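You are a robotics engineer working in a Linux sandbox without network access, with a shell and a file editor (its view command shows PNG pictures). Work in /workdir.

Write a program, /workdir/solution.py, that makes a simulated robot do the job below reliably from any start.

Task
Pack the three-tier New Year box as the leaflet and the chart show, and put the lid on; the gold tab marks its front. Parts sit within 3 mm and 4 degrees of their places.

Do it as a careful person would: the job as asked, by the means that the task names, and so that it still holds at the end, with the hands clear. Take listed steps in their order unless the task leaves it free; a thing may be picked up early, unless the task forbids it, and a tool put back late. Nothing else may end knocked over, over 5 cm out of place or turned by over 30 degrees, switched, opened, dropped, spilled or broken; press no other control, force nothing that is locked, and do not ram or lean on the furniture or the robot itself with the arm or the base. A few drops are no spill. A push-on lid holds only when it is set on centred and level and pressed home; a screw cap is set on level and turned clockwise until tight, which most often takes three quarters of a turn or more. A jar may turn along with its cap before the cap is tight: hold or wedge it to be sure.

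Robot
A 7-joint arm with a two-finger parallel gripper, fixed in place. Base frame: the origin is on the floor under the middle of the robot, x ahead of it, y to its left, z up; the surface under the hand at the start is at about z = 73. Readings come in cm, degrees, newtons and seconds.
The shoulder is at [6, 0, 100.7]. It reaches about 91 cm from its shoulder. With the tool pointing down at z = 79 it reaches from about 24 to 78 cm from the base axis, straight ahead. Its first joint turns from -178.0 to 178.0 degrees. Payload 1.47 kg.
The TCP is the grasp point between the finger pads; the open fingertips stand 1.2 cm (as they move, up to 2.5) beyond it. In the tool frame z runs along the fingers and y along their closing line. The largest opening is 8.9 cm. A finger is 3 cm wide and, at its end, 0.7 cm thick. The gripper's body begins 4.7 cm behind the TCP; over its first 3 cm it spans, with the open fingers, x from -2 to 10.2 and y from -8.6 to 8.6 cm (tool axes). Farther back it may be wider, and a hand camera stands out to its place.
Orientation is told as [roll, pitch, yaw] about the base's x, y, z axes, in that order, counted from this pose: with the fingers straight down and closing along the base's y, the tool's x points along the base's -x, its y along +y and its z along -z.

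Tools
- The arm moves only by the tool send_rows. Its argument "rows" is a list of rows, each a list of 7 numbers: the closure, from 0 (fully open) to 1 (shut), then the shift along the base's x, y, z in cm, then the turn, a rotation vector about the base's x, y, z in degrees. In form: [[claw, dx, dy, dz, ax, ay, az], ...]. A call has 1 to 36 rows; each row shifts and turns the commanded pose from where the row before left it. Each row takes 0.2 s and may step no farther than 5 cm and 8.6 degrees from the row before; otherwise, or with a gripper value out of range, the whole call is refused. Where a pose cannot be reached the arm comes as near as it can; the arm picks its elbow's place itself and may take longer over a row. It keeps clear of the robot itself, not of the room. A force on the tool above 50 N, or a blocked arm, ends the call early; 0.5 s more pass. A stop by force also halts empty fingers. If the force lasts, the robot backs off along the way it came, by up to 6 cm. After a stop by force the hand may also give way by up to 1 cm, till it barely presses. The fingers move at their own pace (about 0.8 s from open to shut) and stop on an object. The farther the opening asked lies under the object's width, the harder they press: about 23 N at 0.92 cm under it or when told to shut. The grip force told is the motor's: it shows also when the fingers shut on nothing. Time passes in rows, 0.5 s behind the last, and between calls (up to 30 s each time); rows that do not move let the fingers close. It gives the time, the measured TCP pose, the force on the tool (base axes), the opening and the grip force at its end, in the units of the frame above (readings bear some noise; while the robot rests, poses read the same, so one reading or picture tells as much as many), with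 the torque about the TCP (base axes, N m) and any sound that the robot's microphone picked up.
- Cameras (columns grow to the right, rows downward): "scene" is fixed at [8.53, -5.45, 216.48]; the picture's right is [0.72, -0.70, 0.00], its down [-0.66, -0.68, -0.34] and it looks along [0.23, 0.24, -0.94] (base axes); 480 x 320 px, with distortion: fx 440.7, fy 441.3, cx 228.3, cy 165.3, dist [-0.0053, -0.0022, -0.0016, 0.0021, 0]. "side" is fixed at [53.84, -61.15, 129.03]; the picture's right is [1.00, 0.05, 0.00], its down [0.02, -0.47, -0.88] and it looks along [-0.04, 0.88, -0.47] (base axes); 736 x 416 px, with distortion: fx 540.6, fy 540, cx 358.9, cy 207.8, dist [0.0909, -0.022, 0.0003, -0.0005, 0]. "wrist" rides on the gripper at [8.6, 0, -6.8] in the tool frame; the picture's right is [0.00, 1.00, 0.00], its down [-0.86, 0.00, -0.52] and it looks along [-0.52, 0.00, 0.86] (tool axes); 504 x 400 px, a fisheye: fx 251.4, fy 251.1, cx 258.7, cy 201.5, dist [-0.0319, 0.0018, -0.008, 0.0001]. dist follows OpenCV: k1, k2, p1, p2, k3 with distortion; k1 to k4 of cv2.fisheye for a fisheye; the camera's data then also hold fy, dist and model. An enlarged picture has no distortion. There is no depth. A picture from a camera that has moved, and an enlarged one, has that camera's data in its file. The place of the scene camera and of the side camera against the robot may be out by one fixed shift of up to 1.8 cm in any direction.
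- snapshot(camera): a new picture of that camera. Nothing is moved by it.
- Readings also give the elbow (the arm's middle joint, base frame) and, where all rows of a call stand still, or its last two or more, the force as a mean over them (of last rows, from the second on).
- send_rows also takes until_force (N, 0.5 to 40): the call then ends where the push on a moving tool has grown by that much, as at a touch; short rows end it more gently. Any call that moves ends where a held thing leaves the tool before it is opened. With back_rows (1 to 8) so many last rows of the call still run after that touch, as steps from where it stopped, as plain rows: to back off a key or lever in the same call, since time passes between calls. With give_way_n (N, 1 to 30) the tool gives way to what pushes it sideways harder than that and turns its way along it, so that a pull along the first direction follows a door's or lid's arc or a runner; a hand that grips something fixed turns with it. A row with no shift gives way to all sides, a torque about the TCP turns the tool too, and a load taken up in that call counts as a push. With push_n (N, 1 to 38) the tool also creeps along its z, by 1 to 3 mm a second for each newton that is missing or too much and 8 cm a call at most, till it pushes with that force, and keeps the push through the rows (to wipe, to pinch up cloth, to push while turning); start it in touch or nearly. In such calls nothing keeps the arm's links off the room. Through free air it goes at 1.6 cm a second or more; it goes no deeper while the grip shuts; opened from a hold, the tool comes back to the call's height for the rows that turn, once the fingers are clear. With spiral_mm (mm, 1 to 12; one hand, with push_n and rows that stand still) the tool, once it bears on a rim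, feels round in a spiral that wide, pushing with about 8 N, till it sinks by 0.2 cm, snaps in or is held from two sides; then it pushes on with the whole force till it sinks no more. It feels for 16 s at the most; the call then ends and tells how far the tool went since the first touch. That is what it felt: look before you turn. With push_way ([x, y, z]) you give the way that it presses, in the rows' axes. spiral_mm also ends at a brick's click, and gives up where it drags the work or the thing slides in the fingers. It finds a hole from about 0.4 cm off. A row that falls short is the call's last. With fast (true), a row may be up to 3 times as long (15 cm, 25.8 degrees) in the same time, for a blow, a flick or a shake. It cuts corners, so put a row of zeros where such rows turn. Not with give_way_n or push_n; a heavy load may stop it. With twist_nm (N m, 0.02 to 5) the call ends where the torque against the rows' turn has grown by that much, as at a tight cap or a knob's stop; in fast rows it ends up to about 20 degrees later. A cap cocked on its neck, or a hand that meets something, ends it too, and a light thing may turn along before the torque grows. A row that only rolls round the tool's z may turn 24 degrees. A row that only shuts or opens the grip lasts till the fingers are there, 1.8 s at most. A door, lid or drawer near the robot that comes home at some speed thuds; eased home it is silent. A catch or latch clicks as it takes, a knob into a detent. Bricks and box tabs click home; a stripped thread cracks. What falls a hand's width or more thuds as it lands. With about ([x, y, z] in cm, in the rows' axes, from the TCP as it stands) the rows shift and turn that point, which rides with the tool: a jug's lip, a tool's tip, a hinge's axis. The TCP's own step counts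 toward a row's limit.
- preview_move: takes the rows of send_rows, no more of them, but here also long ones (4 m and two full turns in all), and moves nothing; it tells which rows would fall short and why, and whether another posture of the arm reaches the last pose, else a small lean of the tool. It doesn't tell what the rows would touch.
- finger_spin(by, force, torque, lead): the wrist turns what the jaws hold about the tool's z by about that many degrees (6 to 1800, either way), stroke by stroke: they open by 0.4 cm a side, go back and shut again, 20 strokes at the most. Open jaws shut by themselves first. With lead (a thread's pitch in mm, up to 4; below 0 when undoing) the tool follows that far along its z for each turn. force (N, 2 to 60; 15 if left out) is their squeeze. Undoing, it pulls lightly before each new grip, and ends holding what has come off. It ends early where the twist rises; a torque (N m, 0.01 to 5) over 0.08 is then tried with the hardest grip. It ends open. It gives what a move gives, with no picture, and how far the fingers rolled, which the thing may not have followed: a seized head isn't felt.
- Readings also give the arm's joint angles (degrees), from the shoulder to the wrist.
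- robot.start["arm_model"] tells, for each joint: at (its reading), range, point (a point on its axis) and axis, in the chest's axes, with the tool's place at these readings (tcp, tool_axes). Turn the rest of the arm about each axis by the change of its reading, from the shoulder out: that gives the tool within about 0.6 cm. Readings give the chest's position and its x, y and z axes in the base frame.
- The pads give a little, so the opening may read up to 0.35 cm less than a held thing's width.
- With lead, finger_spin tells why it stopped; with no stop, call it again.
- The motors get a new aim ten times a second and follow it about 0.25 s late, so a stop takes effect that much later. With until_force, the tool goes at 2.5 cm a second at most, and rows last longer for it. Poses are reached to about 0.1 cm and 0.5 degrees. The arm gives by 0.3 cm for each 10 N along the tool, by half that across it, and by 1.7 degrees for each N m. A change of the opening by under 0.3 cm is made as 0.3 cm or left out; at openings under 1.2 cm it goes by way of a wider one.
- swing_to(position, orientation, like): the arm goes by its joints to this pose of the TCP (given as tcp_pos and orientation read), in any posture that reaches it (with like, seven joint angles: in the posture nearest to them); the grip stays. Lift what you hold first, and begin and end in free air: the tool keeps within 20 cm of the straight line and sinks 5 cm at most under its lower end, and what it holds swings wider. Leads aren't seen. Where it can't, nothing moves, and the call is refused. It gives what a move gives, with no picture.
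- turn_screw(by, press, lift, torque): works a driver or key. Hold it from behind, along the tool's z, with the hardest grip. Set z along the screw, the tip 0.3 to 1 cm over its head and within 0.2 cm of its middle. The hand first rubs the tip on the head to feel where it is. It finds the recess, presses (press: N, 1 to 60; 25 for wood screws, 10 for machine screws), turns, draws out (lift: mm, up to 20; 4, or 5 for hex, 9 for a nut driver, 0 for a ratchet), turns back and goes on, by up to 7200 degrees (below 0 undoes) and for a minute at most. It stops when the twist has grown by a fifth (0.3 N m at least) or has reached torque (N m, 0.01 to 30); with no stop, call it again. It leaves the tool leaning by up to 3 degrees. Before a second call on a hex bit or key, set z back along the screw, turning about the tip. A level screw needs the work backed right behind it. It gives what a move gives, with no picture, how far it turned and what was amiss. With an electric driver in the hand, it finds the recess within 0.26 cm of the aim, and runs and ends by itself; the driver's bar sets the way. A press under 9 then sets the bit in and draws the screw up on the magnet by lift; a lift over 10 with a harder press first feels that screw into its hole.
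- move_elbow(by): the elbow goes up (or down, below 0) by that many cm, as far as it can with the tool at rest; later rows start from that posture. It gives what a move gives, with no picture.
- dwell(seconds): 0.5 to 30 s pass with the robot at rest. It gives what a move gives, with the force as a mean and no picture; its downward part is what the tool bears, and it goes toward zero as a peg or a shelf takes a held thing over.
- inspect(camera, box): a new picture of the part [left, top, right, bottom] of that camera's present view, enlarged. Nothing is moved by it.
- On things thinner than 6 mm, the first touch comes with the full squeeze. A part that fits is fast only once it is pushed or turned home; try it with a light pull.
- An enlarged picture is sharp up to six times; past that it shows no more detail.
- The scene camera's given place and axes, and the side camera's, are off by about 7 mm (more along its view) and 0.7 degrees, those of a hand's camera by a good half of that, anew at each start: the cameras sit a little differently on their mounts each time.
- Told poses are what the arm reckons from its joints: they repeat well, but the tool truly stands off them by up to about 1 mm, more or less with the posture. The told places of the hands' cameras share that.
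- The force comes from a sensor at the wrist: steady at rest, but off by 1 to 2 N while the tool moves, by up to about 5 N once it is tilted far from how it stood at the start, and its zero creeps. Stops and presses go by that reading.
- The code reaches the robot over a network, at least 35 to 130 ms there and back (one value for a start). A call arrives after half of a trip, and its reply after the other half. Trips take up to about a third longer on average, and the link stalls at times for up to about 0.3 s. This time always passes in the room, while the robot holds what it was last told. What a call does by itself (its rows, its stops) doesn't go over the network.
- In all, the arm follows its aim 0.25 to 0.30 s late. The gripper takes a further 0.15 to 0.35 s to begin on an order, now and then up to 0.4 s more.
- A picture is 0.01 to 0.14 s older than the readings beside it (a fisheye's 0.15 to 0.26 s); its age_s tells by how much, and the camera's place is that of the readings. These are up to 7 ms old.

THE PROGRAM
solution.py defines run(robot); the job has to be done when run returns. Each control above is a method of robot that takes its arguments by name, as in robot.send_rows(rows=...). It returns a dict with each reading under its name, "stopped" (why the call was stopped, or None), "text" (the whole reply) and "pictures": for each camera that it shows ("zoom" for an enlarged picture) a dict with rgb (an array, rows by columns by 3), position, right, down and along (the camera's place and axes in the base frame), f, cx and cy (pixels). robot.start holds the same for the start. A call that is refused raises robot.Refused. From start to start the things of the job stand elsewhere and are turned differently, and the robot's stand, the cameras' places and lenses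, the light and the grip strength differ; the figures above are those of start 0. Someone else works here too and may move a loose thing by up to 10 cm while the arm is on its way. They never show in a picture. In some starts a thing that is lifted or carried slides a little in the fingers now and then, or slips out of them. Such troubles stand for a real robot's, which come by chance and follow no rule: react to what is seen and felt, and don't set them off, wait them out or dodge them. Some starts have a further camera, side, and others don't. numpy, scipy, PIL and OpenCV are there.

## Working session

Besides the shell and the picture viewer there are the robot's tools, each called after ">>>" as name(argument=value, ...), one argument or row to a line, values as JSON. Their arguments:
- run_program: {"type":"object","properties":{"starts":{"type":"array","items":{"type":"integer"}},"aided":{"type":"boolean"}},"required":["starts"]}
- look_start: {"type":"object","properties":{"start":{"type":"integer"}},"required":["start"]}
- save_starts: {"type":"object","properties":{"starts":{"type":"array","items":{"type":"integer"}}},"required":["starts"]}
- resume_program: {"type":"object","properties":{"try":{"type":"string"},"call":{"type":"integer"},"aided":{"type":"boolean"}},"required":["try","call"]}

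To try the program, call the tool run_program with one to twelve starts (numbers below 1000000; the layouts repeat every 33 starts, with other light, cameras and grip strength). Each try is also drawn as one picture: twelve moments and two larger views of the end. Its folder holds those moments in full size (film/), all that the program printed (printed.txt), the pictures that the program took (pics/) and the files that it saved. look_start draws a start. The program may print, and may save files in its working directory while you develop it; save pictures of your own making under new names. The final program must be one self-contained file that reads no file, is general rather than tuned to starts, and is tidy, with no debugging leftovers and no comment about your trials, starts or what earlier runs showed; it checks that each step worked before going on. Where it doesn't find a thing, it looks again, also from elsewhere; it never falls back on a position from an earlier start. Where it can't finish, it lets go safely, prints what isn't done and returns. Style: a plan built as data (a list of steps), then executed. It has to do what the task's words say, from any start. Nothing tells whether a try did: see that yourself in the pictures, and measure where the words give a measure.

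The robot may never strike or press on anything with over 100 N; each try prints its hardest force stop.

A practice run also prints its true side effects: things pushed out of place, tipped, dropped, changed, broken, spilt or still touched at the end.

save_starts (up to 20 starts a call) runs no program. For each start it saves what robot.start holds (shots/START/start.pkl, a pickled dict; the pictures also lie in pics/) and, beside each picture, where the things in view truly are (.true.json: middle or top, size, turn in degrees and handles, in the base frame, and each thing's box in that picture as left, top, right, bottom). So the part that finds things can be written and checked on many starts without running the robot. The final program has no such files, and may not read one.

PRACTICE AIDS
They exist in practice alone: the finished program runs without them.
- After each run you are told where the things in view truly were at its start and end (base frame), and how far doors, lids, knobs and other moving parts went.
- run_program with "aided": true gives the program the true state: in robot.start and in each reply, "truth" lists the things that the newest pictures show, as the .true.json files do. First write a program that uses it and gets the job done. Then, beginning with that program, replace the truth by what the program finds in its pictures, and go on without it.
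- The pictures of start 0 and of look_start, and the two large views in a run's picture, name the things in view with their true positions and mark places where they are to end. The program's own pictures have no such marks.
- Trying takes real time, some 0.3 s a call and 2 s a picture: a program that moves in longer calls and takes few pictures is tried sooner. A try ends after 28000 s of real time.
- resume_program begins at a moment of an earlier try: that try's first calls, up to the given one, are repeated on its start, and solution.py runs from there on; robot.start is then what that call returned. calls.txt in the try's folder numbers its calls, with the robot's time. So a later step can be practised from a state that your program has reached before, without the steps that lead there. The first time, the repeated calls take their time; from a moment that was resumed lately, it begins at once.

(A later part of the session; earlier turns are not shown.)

```bash
cd /workdir; wc -l src/*; cat src/00_head.py src/10_geometry.py src/20_arm.py
```

```text
    41 src/00_head.py
   123 src/10_geometry.py
    89 src/20_arm.py
   187 src/30_camera.py
   130 src/35_edges.py
   118 src/37_search.py
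   451 src/40_parts.py
   231 src/50_room.py
   188 src/60_hand.py
   186 src/70_finder.py
   292 src/80_packer.py
    48 src/90_plan.py
  2084 total
"""Packs the three-tier New Year box. Lengths are in cm, angles in degrees, forces in N."""
import contextlib
import copy
import itertools
import math
from dataclasses import dataclass, replace
from functools import cached_property

import cv2
import numpy as np
from scipy import ndimage
from scipy.optimize import least_squares, linear_sum_assignment
from scipy.spatial import ConvexHull
from scipy.spatial.transform import Rotation

TABLE = 73.0
SHOULDER = np.array([6.0, 0.0, 100.7])


class Trouble(Exception):
    """Something did not work, and may work at another go."""


class Stuck(Trouble):
    """The arm did not get to its goal."""


class HemmedIn(Trouble):
    """There is no room to get at a part."""


class Missing(Trouble):
    """A part was not found anywhere."""


class NotThere(Trouble):
    """A part is not where it was last seen."""


class Dropped(NotThere):
    """The held part has left the fingers."""
# ---------------------------------------------------------------- geometry

UP = np.array([0.0, 0.0, 1.0])
FINGERS_DOWN = np.diag([1.0, -1.0, -1.0])


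def wrap(angle, period=360.0):
    return (angle + period / 2) % period - period / 2


def toward(angle):
    return np.array([math.cos(math.radians(angle)), math.sin(math.radians(angle)), 0.0])


def bearing(vector):
    return math.degrees(math.atan2(vector[1], vector[0]))


def turn(vector):
    return Rotation.from_rotvec(np.array(vector, float), degrees=True).as_matrix()


def turn_of(matrix):
    return Rotation.from_matrix(matrix).as_rotvec(degrees=True)


def frame(position=(0, 0, 0), axes=None, yaw=0.0):
    pose = np.eye(4)
    pose[:3, :3] = turn(UP * yaw) if axes is None else axes
    pose[:3, 3] = position
    return pose


def carry(pose, points):
    return np.asarray(points, float) @ pose[:3, :3].T + pose[:3, 3]


def carry_all(poses, points):
    return points @ poses[:, :3, :3].transpose(0, 2, 1) + poses[:, None, :3, 3]


def shifted(pose, shift):
    return frame(pose[:3, 3] + shift, pose[:3, :3])


def raised(pose, height):
    return shifted(pose, UP * max(0.0, height - pose[2, 3]))


def turned(pose, yaw):
    return pose @ frame(yaw=yaw)


def nudged(pose, step):
    """The pose moved by a shift and a turn, both in its own axes."""
    return pose @ frame(step[:3], turn(step[3:]))


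def yaw_of(pose):
    return bearing(pose[:3, 0])


def tilt_of(pose):
    return math.degrees(math.acos(min(1.0, abs(pose[2, 2]))))


def levelled(pose, within):
    """The pose with its steepest axis set plumb, if that leans by less than so much."""
    axis = max(np.r_[pose[:3, :3].T, -pose[:3, :3].T], key=lambda axis: axis[2])
    lean = math.degrees(math.acos(min(1.0, axis[2])))
    return frame(pose[:3, 3], turn(lean_toward(bearing(axis), lean)) @ pose[:3, :3]) if lean < within else pose


def apart(a, b):
    return math.hypot(a[0] - b[0], a[1] - b[1])


def angle_between(a, b):
    return float(np.linalg.norm(turn_of(a[:3, :3].T @ b[:3, :3])))


def backed(hand, by):
    """A hand pose moved level, away from its camera's side."""
    return shifted(hand, -toward(heading_and_lean(hand)[0]) * by)


def hand_at(position, heading, lean=(0, 0, 0)):
    """A hand pose: its camera stands toward heading, and lean turns it from the vertical."""
    return frame(position, turn(lean) @ turn(UP * heading) @ FINGERS_DOWN)


def lean_toward(direction, angle):
    """The lean that swings the fingertips toward a direction."""
    return toward(direction - 90) * angle


def heading_and_lean(hand):
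    axis = np.cross(-UP, hand[:3, 2])
    lean = axis / max(np.linalg.norm(axis), 1e-9) * tilt_of(hand)
    return bearing(turn(-lean) @ hand[:3, 0]), lean


def corners(low, high):
    return np.array(list(itertools.product(*zip(low, high))), float)


def clearance(points, pose, blocks, most):
    """How near some points come to the blocks of a body at a pose; most, if they stay farther off."""
    local, blocks = carry(np.linalg.inv(pose), points), np.array(blocks, float)
    local = local[((local > blocks.min((0, 1)) - most) & (local < blocks.max((0, 1)) + most)).all(1)]
    beyond = np.abs(local[:, None] - blocks.mean(1)) - np.ptp(blocks, axis=1) / 2
    return np.linalg.norm(np.maximum(beyond, 0), axis=-1).min(initial=most)


def skin(blocks, spacing=0.6):
    """Points all over the faces of some blocks."""
    points = []
    for low, high in blocks:
        grid = np.stack(np.meshgrid(*[np.linspace(a, b, 2 + int(abs(b - a) / spacing)) for a, b in zip(low, high)]), -1)
        outer = np.ones(grid.shape[:3], bool)
        outer[1:-1, 1:-1, 1:-1] = False
        points.append(grid[outer])
    return np.concatenate(points)
# ---------------------------------------------------------------- arm

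WIDEST = 8.88
READ_AXES = np.diag([-1.0, 1.0, -1.0])


def azimuth(position):
    return bearing(np.asarray(position) - SHOULDER)


def polar(hand):
    """Azimuth, radius, height, wrist roll and lean of a hand pose, as seen from the shoulder."""
    heading, lean = heading_and_lean(hand)
    angle = azimuth(hand[:3, 3])
    return np.r_[angle, apart(hand[:3, 3], SHOULDER), hand[2, 3], wrap(angle - heading), turn(-UP * angle) @ lean]


def from_polar(state):
    angle, radius, height, roll = state[:4]
    position = SHOULDER * [1, 1, 0] + toward(angle) * radius + UP * height
    return hand_at(position, angle - roll, turn(UP * angle) @ state[4:])


class Arm:
    """Moves the hand and keeps its latest readings. Rows add to the commanded pose, which aim keeps track of."""

    def __init__(self, robot):
        self.robot = robot
        self.claw = 0.0
        self.read(robot.start)

    def read(self, reply):
        axes = Rotation.from_euler("xyz", reply["orientation"], degrees=True).as_matrix()
        self.pose = self.aim = frame(reply["tcp_pos"], axes @ READ_AXES)
        self.gap = reply["finger_gap"]
        self.joints = reply["joint angles"]
        self.stopped = reply["stopped"]

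    def follow(self, poses, rest=1, **options):
        """Goes through the poses, a row for each. Tells whether it got through unstopped."""
        rows, last = [], self.aim
        for pose in list(poses) + [poses[-1]] * rest:
            step = np.r_[pose[:3, 3] - last[:3, 3], turn_of(pose[:3, :3] @ last[:3, :3].T)]
            pieces = max(1, math.ceil(np.linalg.norm(step[:3]) / 4.9), math.ceil(np.linalg.norm(step[3:]) / 8.5))
            rows += [[self.claw] + [float(v) for v in step / pieces]] * pieces
            last = pose
        for first in range(0, len(rows), 36):
            self.read(self.robot.send_rows(rows=rows[first:first + 36], **options))
            if self.stopped:
                return False
        miss = np.linalg.inv(last) @ self.pose
        self.aim = nudged(last, 0.25 * np.r_[miss[:3, 3].clip(-0.15, 0.15), turn_of(miss[:3, :3]).clip(-0.6, 0.6)])
        return True

    def line(self, goal, pace=3.0, start=None):
        """Poses on the straight way to the goal, pace apart."""
        start = self.pose if start is None else start
        shift, spin = goal[:3, 3] - start[:3, 3], turn_of(goal[:3, :3] @ start[:3, :3].T)
        count = max(1, math.ceil(np.linalg.norm(shift) / pace), math.ceil(np.linalg.norm(spin) / min(8.0, 5 * pace)))
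        return [frame(start[:3, 3] + shift * k / count, turn(spin * k / count) @ start[:3, :3]) for k in range(1, count + 1)]

    def arc(self, goal, pace=4.0, start=None):
        """Poses on a way to the goal that keeps away from the shoulder, and the wrist off its stop."""
        start = self.pose if start is None else start
        a, b = polar(start), polar(goal)
        length = math.hypot(math.radians(b[0] - a[0]) * max(a[1], b[1]), *(b[1:3] - a[1:3]))
        spin = abs(b[0] - b[3] - a[0] + a[3]) + np.linalg.norm(b[4:] - a[4:])
        count, poses = max(1, math.ceil(length / pace), math.ceil(spin / 8.0)), []
        for share in np.arange(1, count + 1) / count:
            state, chord = a + (b - a) * share, start[:3, 3] + (goal[:3, 3] - start[:3, 3]) * share
            state[:2] = azimuth(chord), max(apart(chord, SHOULDER), min(a[1], b[1], 45.0))
            poses.append(from_polar(state))
        return poses

    def set_opening(self, opening):
        """Sets the opening that the next rows ask for."""
        self.claw = float(np.clip(1 - opening / WIDEST, 0, 1))

    def move_fingers(self, opening):
        self.set_opening(opening)
        self.follow([self.aim], rest=0)

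    def square_up(self):
        """Swings to a high pose with the elbow on top."""
        angle = azimuth(self.pose[:3, 3])
        pose = from_polar(np.r_[angle, 45, 105, 0, 0, 0, 0])
        orientation = Rotation.from_matrix(pose[:3, :3] @ READ_AXES).as_euler("xyz", degrees=True)
        self.read(self.robot.swing_to(position=pose[:3, 3].tolist(), orientation=orientation.tolist(),
                                      like=[angle, 0, 0, 105, 0, 75, 0]))
```

```bash
cd /workdir; cat src/30_camera.py src/35_edges.py src/37_search.py
```

```text
# ---------------------------------------------------------------- pictures


def fingertip(gap):
    """How far the fingertips stand beyond the TCP at an opening."""
    return float(np.interp(gap, [0.0, 2.0, 3.5, 4.9, 6.5, 7.8, WIDEST], [2.5, 2.48, 2.4, 2.25, 1.95, 1.6, 1.2]))


def finger_blocks(gap):
    """Pad, back rib and links of each finger, as opposite corners in the hand's axes."""
    tip, half = fingertip(gap), gap / 2
    blocks = [((-1.6, half, tip - 4.1), (1.6, half + 0.7, tip)),
              ((-0.8, half + 0.7, tip - 4.4), (0.8, half + 1.4, tip - 0.85))]
    blocks += [((-1.7, half, -7.0), (1.7, min(half + out, 8.6), tip - back)) for out, back in ((2.3, 4.1), (3.4, 4.9), (4.3, 5.7), (5.2, 6.5))]
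    return [(np.multiply(low, (1, side, 1)), np.multiply(high, (1, side, 1))) for low, high in blocks for side in (1, -1)]


class View:
    """A picture of the hand camera, with the place that it was taken from."""

    def __init__(self, picture, hand, gap, camera):
        self.rgb = picture["rgb"].astype(np.float32)
        self.focus = np.array([picture["f"], picture.get("fy", picture["f"])])
        self.middle = np.array([picture["cx"], picture["cy"]])
        self.bend = picture["dist"] if picture.get("model") == "fisheye" else None
        self.axes = hand[:3, :3].T @ np.c_[picture["right"], picture["down"], picture["along"]]
        self.hand, self.gap, self.camera = hand, gap, camera
        self.clear = self.outside_hand()

    @property
    def pose(self):
        return self.hand @ frame(self.camera.seat + self.camera.error[:3], turn(self.camera.error[3:]) @ self.axes)

    @property
    def eye(self):
        return self.pose[:3, 3]

    def project(self, points):
        pose = self.pose
        local = (np.asarray(points, float) - pose[:3, 3]) @ pose[:3, :3]
        if self.bend is None:
            return local[..., :2] / np.maximum(local[..., 2:], 0.3) * self.focus + self.middle
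        across = np.maximum(np.linalg.norm(local[..., :2], axis=-1, keepdims=True), 1e-9)
        angle = np.minimum(np.arctan2(across, local[..., 2:]), 1.3)
        bent = angle * np.polyval(np.r_[self.bend[::-1], 1.0], angle ** 2)
        return local[..., :2] / across * bent * self.focus + self.middle

    def outline(self, points):
        """The pixels that a convex body covers."""
        mask = np.zeros(self.rgb.shape[:2], np.uint8)
        hull = cv2.convexHull(np.clip(self.project(points), -3000, 3000).round().astype(np.int32))
        return cv2.fillConvexPoly(mask, hull, 1) > 0

    def outside_hand(self):
        """The pixels that show the room, not the hand or the lens's dark edge."""
        clear = np.ones(self.rgb.shape[:2], bool)
        for low, high in finger_blocks(self.gap):
            low, high = np.minimum(low, high) - 0.25, np.maximum(low, high) + 0.25
            clear &= ~self.outline(carry(self.hand, corners(low, high)))
        if self.bend is not None:
            rows, columns = np.indices(clear.shape)
            clear &= (np.hypot(columns - self.middle[0], rows - self.middle[1]) < 0.93 * self.focus[0]) & (rows < 360)
        return clear

    def without(self, points):
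        """This view less the pixels that a convex body covers."""
        view = copy.copy(self)
        view.clear = self.clear & ~self.outline(points)
        return view

    def distances(self, bodies):
        """For each pixel of an enlarged picture, how far its ray runs to the first block of some posed bodies."""
        rows, columns = np.indices(self.clear.shape)
        rays = np.dstack([(np.dstack([columns, rows]) - self.middle) / self.focus, np.ones(rows.shape)])
        rays = rays / np.linalg.norm(rays, axis=-1, keepdims=True) @ self.pose[:3, :3].T
        nearest = np.full(rows.shape, np.inf)
        for pose, blocks in bodies:
            for block in np.array(blocks, float):
                covered = self.outline(carry(pose, corners(*block)))
                ends = (block[:, None] - carry(np.linalg.inv(pose), self.eye)) / (rays[covered] @ pose[:3, :3] + 1e-9)
                nearest[covered] = np.minimum(nearest[covered], ends.min(0).max(-1))
        return nearest

    def read(self, pixels, layer):
        shape = pixels.shape[:-1]
        pixels = pixels.reshape(-1, shape[-1], 2).astype(np.float32)
        values = cv2.remap(layer, pixels[..., 0], pixels[..., 1], cv2.INTER_LINEAR)
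        return values.reshape(shape + layer.shape[2:])

    def logs(self, points):
        """The log colours that this view shows at some points."""
        return np.log(self.read(self.project(points), self.rgb) + 10)


class Camera:
    """The hand camera and what is known of its seat on the hand."""

    def __init__(self, robot, arm):
        self.robot, self.arm = robot, arm
        picture = robot.start["pictures"]["wrist"]
        self.seat = carry(np.linalg.inv(arm.pose), picture["position"])
        self.error = np.zeros(6)
        self.first = View(picture, arm.pose, arm.gap, self)

    def wide(self):
        return View(self.robot.snapshot(camera="wrist")["pictures"]["wrist"], self.arm.pose, self.arm.gap, self)

    def close(self, points):
        """An enlarged picture round the points."""
        in_hand = carry(np.linalg.inv(self.arm.pose), points)
        pixels = self.first.project(carry(self.first.hand, in_hand))
        limits = np.array(self.first.rgb.shape[1::-1])
        half = np.clip(np.ptp(pixels, axis=0).max() / 2, 40, limits.min() / 2 - 1)
        middle = np.clip((pixels.min(0) + pixels.max(0)) / 2, half, limits - half - 1)
        box = [int(v) for v in np.r_[middle - half, middle + half]]
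        return View(self.robot.inspect(camera="wrist", box=box)["pictures"]["zoom"], self.arm.pose, self.arm.gap, self)


class Sheet:
    """A square of a plane, in cells, that pictures are laid out on."""

    def __init__(self, pose, half, cell):
        steps = np.arange(-round(half / cell), round(half / cell) + 1) * cell
        x, y = np.meshgrid(steps, steps)
        self.cell, self.points = cell, carry(pose, np.stack([x, y, 0 * x], -1))
        self.pose, self.half = pose, steps[-1]

    def distance_from(self, position):
        return np.linalg.norm(self.points[..., :2] - position[:2], axis=-1)

    def laid_out(self, views):
        """The log colours of the views on this sheet, each cell mostly from the view that looks straightest at it."""
        total, weights = np.zeros(self.points.shape), np.zeros(self.points.shape[:2])
        for view in views:
            pixels, rays = view.project(self.points), self.points - view.eye
            inside = view.read(pixels, cv2.distanceTransform(view.clear.astype(np.uint8), cv2.DIST_L2, 3))
            weight = (np.abs(rays @ self.pose[:3, 2]) / np.linalg.norm(rays, axis=-1)) ** 24 * np.minimum(inside / 8, 1)
            total += weight[..., None] * np.log(view.read(pixels, view.rgb) + 10)
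            weights += weight
        unseen = weights < 1e-12
        nearest = tuple(ndimage.distance_transform_edt(unseen, return_distances=False, return_indices=True))
        return (total / np.maximum(weights, 1e-12)[..., None]).astype(np.float32)[nearest]

    def best_places(self, layers, stencil, yaws, allowed, count=1, spacing=4.0):
        """Scores and poses of the allowed places where a stencil matches the layers best."""
        grid = Sheet(frame(), min(11.0, self.half), self.cell).points
        scores = []
        for yaw in yaws:
            local = grid @ turn(UP * yaw)
            weights = stencil(local[..., 0], local[..., 1])
            scores.append(sum(filtered(layer, weight) for layer, weight in zip(layers, weights)))
        best, places = np.where(allowed, np.max(scores, axis=0), -np.inf), []
        for _ in range(count):
            row, column = np.unravel_index(best.argmax(), best.shape)
            yaw = yaws[int(np.argmax([score[row, column] for score in scores]))]
            places.append((float(best[row, column]), frame(self.points[row, column], self.pose[:3, :3] @ turn(UP * yaw))))
            best[self.distance_from(self.points[row, column]) < spacing] = -np.inf
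        return places


def filtered(layer, weights):
    return cv2.filter2D(layer, -1, np.float32(weights))


def mean_over(region):
    return region / region.sum()


def redness(logs):
    return logs[..., 0] - logs[..., 1]


def yellowness(logs):
    return logs[..., 1] - logs[..., 2]


def tones(logs):
    return np.stack([logs[..., 1], redness(logs), yellowness(logs)], -1)


def slopes(logs, cell, blur):
    """The colour gradient's strength (0 to 1) and its direction, as cosine and sine of twice the angle."""
    smooth = tones(cv2.GaussianBlur(logs, (0, 0), blur / cell)) * np.float32([1.0, 1.5, 1.5])
    down, right = np.gradient(smooth, cell, axis=(0, 1))
    energy = (right ** 2 + down ** 2).sum(-1)
    parts = energy, (right ** 2 - down ** 2).sum(-1), 2 * (right * down).sum(-1)
    return [np.float32(part / (energy + 0.004 / blur ** 2)) for part in parts]
# ---------------------------------------------------------------- fitting edges

RED, PALE, GOLD = (1.0, -1.0, 0.0), (0.3, 0.5, 0.2), (0.5, 0.5, -1.0)


@dataclass
class Edge:
    """Points of an edge; the colour mix `rising` grows along `across`, or any colour changes there if it is None."""
    points: np.ndarray
    along: np.ndarray
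    across: np.ndarray
    rising: tuple = None


def straight(start, end, across, rising, spacing=0.35):
    count = max(3, round(np.linalg.norm(np.subtract(end, start)) / spacing))
    along = np.subtract(end, start) / np.linalg.norm(np.subtract(end, start))
    return Edge(np.linspace(start, end, count), np.tile(along, (count, 1)), np.tile(across, (count, 1)), rising)


def circle(radius, height, rising, angles=np.arange(0, 360, 6)):
    out = np.array([toward(angle) for angle in angles])
    return Edge(out * radius + UP * height, np.cross(UP, out), -out, rising)


def square(half, height, rising, inward=True):
    sides = [(toward(angle), toward(angle + 90)) for angle in (0, 90, 180, 270)]
    return [straight(out * half + UP * height - side * (half - 0.4), out * half + UP * height + side * (half - 0.4),
                     -out if inward else out, rising) for out, side in sides]


def silhouette(eye, middles, radii, bearings, rising):
    """For each ball, the point of its outline that lies toward a bearing."""
    rays = (eye - middles) / np.linalg.norm(eye - middles, axis=1, keepdims=True)
    along = np.cross(rays, [toward(angle) for angle in bearings])
    along /= np.linalg.norm(along, axis=1, keepdims=True)
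    out = np.cross(along, rays)
    return Edge(middles + out * radii[:, None], along, -out, rising)


@dataclass
class Marks:
    """Where one view shows the edge points of a part."""
    view: View
    points: np.ndarray
    pixels: np.ndarray
    normals: np.ndarray
    spread: np.ndarray
    looked_for: int

    def misses(self, pose):
        return ((self.view.project(carry(pose, self.points)) - self.pixels) * self.normals).sum(1) / self.spread


def trace(view, pose, edge, reach, slack):
    """Looks across an edge, up to reach each way, for the step in the picture."""
    points = carry(pose, edge.points)
    pixels = view.project(points)
    along, across = (view.project(points + 0.02 * way @ pose[:3, :3].T) - pixels for way in (edge.along, edge.across))
    along /= np.maximum(np.linalg.norm(along, axis=1, keepdims=True), 1e-9)
    normals = along[:, ::-1] * [1, -1]
    normals *= np.where((normals * across).sum(1) < 0, -1, 1)[:, None]
    scale = view.focus[0] / np.linalg.norm(points - view.eye, axis=1)
    span = np.maximum(reach * scale, 2.0)
    steps = np.arange(-math.ceil(span.max()) - 4, math.ceil(span.max()) + 4.1, 0.5)
    lines = pixels[:, None] + normals[:, None] * steps[:, None]
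    sideways = along[:, None] * np.clip(0.06 * scale, 0.7, 3.0)[:, None, None]
    colours = np.mean([view.read(lines + sideways * k, view.rgb) for k in (-1, -0.5, 0, 0.5, 1)], axis=0)
    change = 2 * ndimage.gaussian_filter1d(colours, 1.8, axis=1, order=1, mode="nearest")
    change = np.linalg.norm(change, axis=-1) / 1.7 if edge.rising is None else change @ edge.rising
    peaks = (change > np.roll(change, 1, 1)) & (change >= np.roll(change, -1, 1)) & (np.abs(steps) <= span[:, None])
    best = np.where(peaks, change * np.exp(-0.5 * (steps / span[:, None]) ** 2), 0).argmax(1).clip(1, len(steps) - 2)
    rows = np.arange(len(points))
    before, peak, after = (change[rows, best + k] for k in (-1, 0, 1))
    offset = steps[best] + 0.25 * (after - before) / np.maximum(2 * peak - before - after, 1e-6)
    found = pixels + normals * offset[:, None]
    clear = view.clear.astype(np.float32)
    shown = view.read(pixels[None], clear)[0] > 0.99
    good = shown & peaks[rows, best] & (peak > 1.5) & (view.read(found[None], clear)[0] > 0.99)
    spread = np.hypot(0.3 + 2.0 / np.maximum(peak, 1.5), slack * scale)
    return edge.points[good], found[good], normals[good], spread[good], int(shown.sum())


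def marks(view, part, pose, reach):
    eye = carry(np.linalg.inv(pose), view.eye)
    *columns, looked_for = zip(*(trace(view, pose, edge, reach, part.slack) for edge in part.edges(eye)))
    return Marks(view, *(np.concatenate(column) for column in columns), sum(looked_for))


def softened(misses, scale):
    """Residuals whose squares sum to a loss that lets outliers go."""
    return np.sign(misses) * scale * np.sqrt(np.log1p((misses / scale) ** 2))


def fit(part, views, guess, freedom, reaches=(0.6, 0.3, 0.15, 0.08)):
    """The pose near a guess at which the part's edges lie on the pictures, and the share of them that do.

    freedom tells how far the guess may be out, in shift and turn along its own axes."""
    freedom = np.asarray(freedom, float)
    free, step = freedom > 0, np.zeros(6)

    def posed(values):
        step[free] = values * freedom[free]
        return nudged(guess, step)

    values = np.zeros(free.sum())
    for reach in reaches:
        found = [marks(view, part, posed(values), reach) for view in views]
        values = least_squares(
            lambda v: np.concatenate([softened(m.misses(posed(v)), 1.0 + 8 * reach) for m in found] + [3 * v]),
            values, max_nfev=12).x
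    pose = posed(values)
    return pose, sum((np.abs(m.misses(pose)) < 2).sum() for m in found) / max(30, sum(m.looked_for for m in found))


def calibrate(camera, part, views):
    """Finds the camera's true seat, and with it the place of a level part whose height is known."""
    guess, values = part.pose, np.zeros(9)
    slack = np.array([2.0, 2.0, 5.0, 0.4, 0.4, 0.4, 0.6, 0.6, 0.6])

    def misses(trial, found, scale):
        x, y, yaw, *error = trial * slack
        camera.error, part.pose = np.array(error), nudged(guess, [x, y, 0, 0, 0, yaw])
        return np.concatenate([softened(m.misses(part.pose), scale) for m in found] + [3 * trial])

    for reach in (0.9, 0.5, 0.25, 0.12, 0.08):
        found = [marks(view, part, part.pose, reach) for view in views]
        values = least_squares(misses, values, args=(found, 1.0 + 8 * reach), max_nfev=15).x
        misses(values, found, 1.0)
    return sum((np.abs(m.misses(part.pose)) < 2).sum() for m in found) / max(30, sum(m.looked_for for m in found))
# ---------------------------------------------------------------- searching in any attitude


UNSEEN = 0.3  # what a hidden point counts for
LOPSIDED = 0.6


class Shape:
    """A convex body: points along its edges, each with the two faces that meet there, and spots of known colour.

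    A spot is a point, the way it faces, and its tones against the wood's."""
    slack = 0.03

    def __init__(self, vertices, spots, spread):
        hull, rows = ConvexHull(vertices), []
        for (face, corner), other in np.ndenumerate(hull.neighbors):
            ends = hull.points[np.delete(hull.simplices[face], corner)]
            first, second = hull.equations[[face, other], :3]
            if face < other and first @ second < 0.999:
                length = np.linalg.norm(ends[1] - ends[0])
                count = math.ceil(length / 0.7)
                rows += [(ends[0] + (ends[1] - ends[0]) * (k + 0.5) / count, (ends[1] - ends[0]) / length, first, second)
                         for k in range(count)]
        self.points, self.along, *self.faces = np.moveaxis(np.array(rows), 1, 0)
        self.sharp = (self.faces[0] * self.faces[1]).sum(1) < 0.8
        self.spots, self.facing, self.tones = np.moveaxis(np.array(spots, float), 1, 0)
        self.spread = spread

    def shown(self, eyes):
        """Which points lie on the outline or on a sharp edge in sight, for each eye."""
        first, second = (eyes @ normals.T > (self.points * normals).sum(1) for normals in self.faces)
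        return (first != second) | (self.sharp & first)

    def edges(self, eye):
        shown = self.shown(eye)
        return [Edge(self.points[shown], self.along[shown], -sum(self.faces)[shown])]


def wood_tones(views):
    """The tones of the well-lit table."""
    seen = np.concatenate([tones(np.log(view.rgb + 10))[view.clear][::50] for view in views])
    seen = seen[(seen[:, 1] < 0.5) & (seen[:, 2] > 0.15)]
    return np.median(seen[seen[:, 0] >= np.median(seen[:, 0])], axis=0)


class Evidence:
    """The edges and tones that a view shows, and what it can't show behind some known bodies.

    The edges are blurred so as to tell of near misses."""

    def __init__(self, view, middle, wood, bodies):
        logs = np.log(view.rgb + 10)
        self.view, self.cell = view, np.linalg.norm(view.eye - middle) / view.focus[0]
        self.sight = np.where(view.clear, view.distances(bodies) + 0.4, 0)
        clear = ndimage.binary_erosion(view.clear)[..., None]
        self.tones = np.where(clear, tones(cv2.blur(logs, (5, 5))) - wood, 9)
        self.sharp = self.edges = np.dstack(slopes(logs, self.cell, 0.07)[1:]) * clear

    def blur(self, by):
        edges = cv2.GaussianBlur(self.sharp, (0, 0), by / self.cell) @ (1, 1j) * (1 + by / 0.15)
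        self.edges = np.pad((edges / np.maximum(np.abs(edges), 1))[1:-1, 1:-1], 1)

    def scores(self, shape, poses, every):
        """How well each of many poses lays a shape on the picture, going by every so many of its points."""
        def sighted(points):
            pixels = self.view.project(carry_all(poses, points))
            columns, rows = np.moveaxis(pixels.round().astype(int).clip(0, np.array(self.sight.shape[::-1]) - 1), -1, 0)
            return pixels @ (1, 1j), (rows, columns), np.linalg.norm(points - eyes[:, None], axis=-1) < self.sight[rows, columns]

        eyes = np.einsum("nij,ni->nj", poses[:, :3, :3], self.view.eye - poses[:, :3, 3])
        shown = shape.shown(eyes)[:, ::every] + 1e-6
        pixels, cells, in_sight = sighted(shape.points[::every])
        along = self.view.project(carry_all(poses, (shape.points + 0.05 * shape.along)[::every])) @ (1, 1j) - pixels + 1e-9
        along /= np.abs(along)
        edges = np.where(in_sight, -(self.edges[cells] / along ** 2).real, UNSEEN)
        outward = 1j * along * np.sign(((pixels - np.average(pixels, 1, shown)[:, None]) / along).imag)
        mean = np.average(edges, 1, shown)
        lopsided = np.abs(np.average((edges - mean[:, None]) * outward, 1, shown))
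        _, cells, in_sight = sighted(shape.spots)
        facing = np.maximum(eyes @ shape.facing.T / np.linalg.norm(eyes, axis=1, keepdims=True), 0) + 1e-6
        like = np.where(in_sight, np.exp(-(((self.tones[cells] - shape.tones) / shape.spread) ** 2).sum(-1)), UNSEEN)
        return (mean - LOPSIDED * lopsided) * (0.1 + 0.9 * np.average(like, 1, facing))


def jiggled(poses, shift, angle, random):
    """Poses shifted and turned at random by about so much."""
    poses = poses.copy()
    poses[:, :3, :3] = turn(random.normal(0, angle, (len(poses), 3))) @ poses[:, :3, :3]
    poses[:, :3, 3] += random.normal(0, shift, (len(poses), 3))
    return poses


def likeliest(shape, views, poses, bodies, ground, random):
    """Breeds many poses toward what the views show. Gives the best and its score (0 to 1).

    bodies may hide the shape, and ground gives the heights under which its points can't lie."""
    middle, wood = poses[:, :3, 3].mean(0), wood_tones(views)
    evidence = [Evidence(view, middle, wood, bodies) for view in views]
    size = np.linalg.norm(np.ptp(shape.points, axis=0)) / 2

    def rated(poses, every):
        if len(poses) > 5000:
            return np.concatenate([rated(chunk, every) for chunk in np.array_split(poses, 1 + len(poses) // 3000)])
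        points = carry_all(poses, shape.points[::every])
        sunk = (ground(points) - points[..., 2]).max(1)
        return np.mean([one.scores(shape, poses, every) for one in evidence], axis=0) - 0.5 * np.maximum(sunk - 0.25, 0)

    for keep, blur, every in ((5000, 0.4, 7), (2000, 0.35, 3), (800, 0.25, 2), (300, 0.18, 2), (100, 0.12, 1), (30, 0.06, 1)):
        for one in evidence:
            one.blur(blur)
        scores = rated(poses, every)
        order = np.argsort(-scores)[:keep]
        poses, scores = poses[order], scores[order]
        for boldness in (3, 1, 1, 0.5) * 5:
            trials = jiggled(poses, 0.6 * blur, 60 * boldness * blur / size, random)
            new = rated(trials, every)
            poses, scores = np.where((new > scores)[:, None, None], trials, poses), np.maximum(new, scores)
    return poses[scores.argmax()], scores.max()
```

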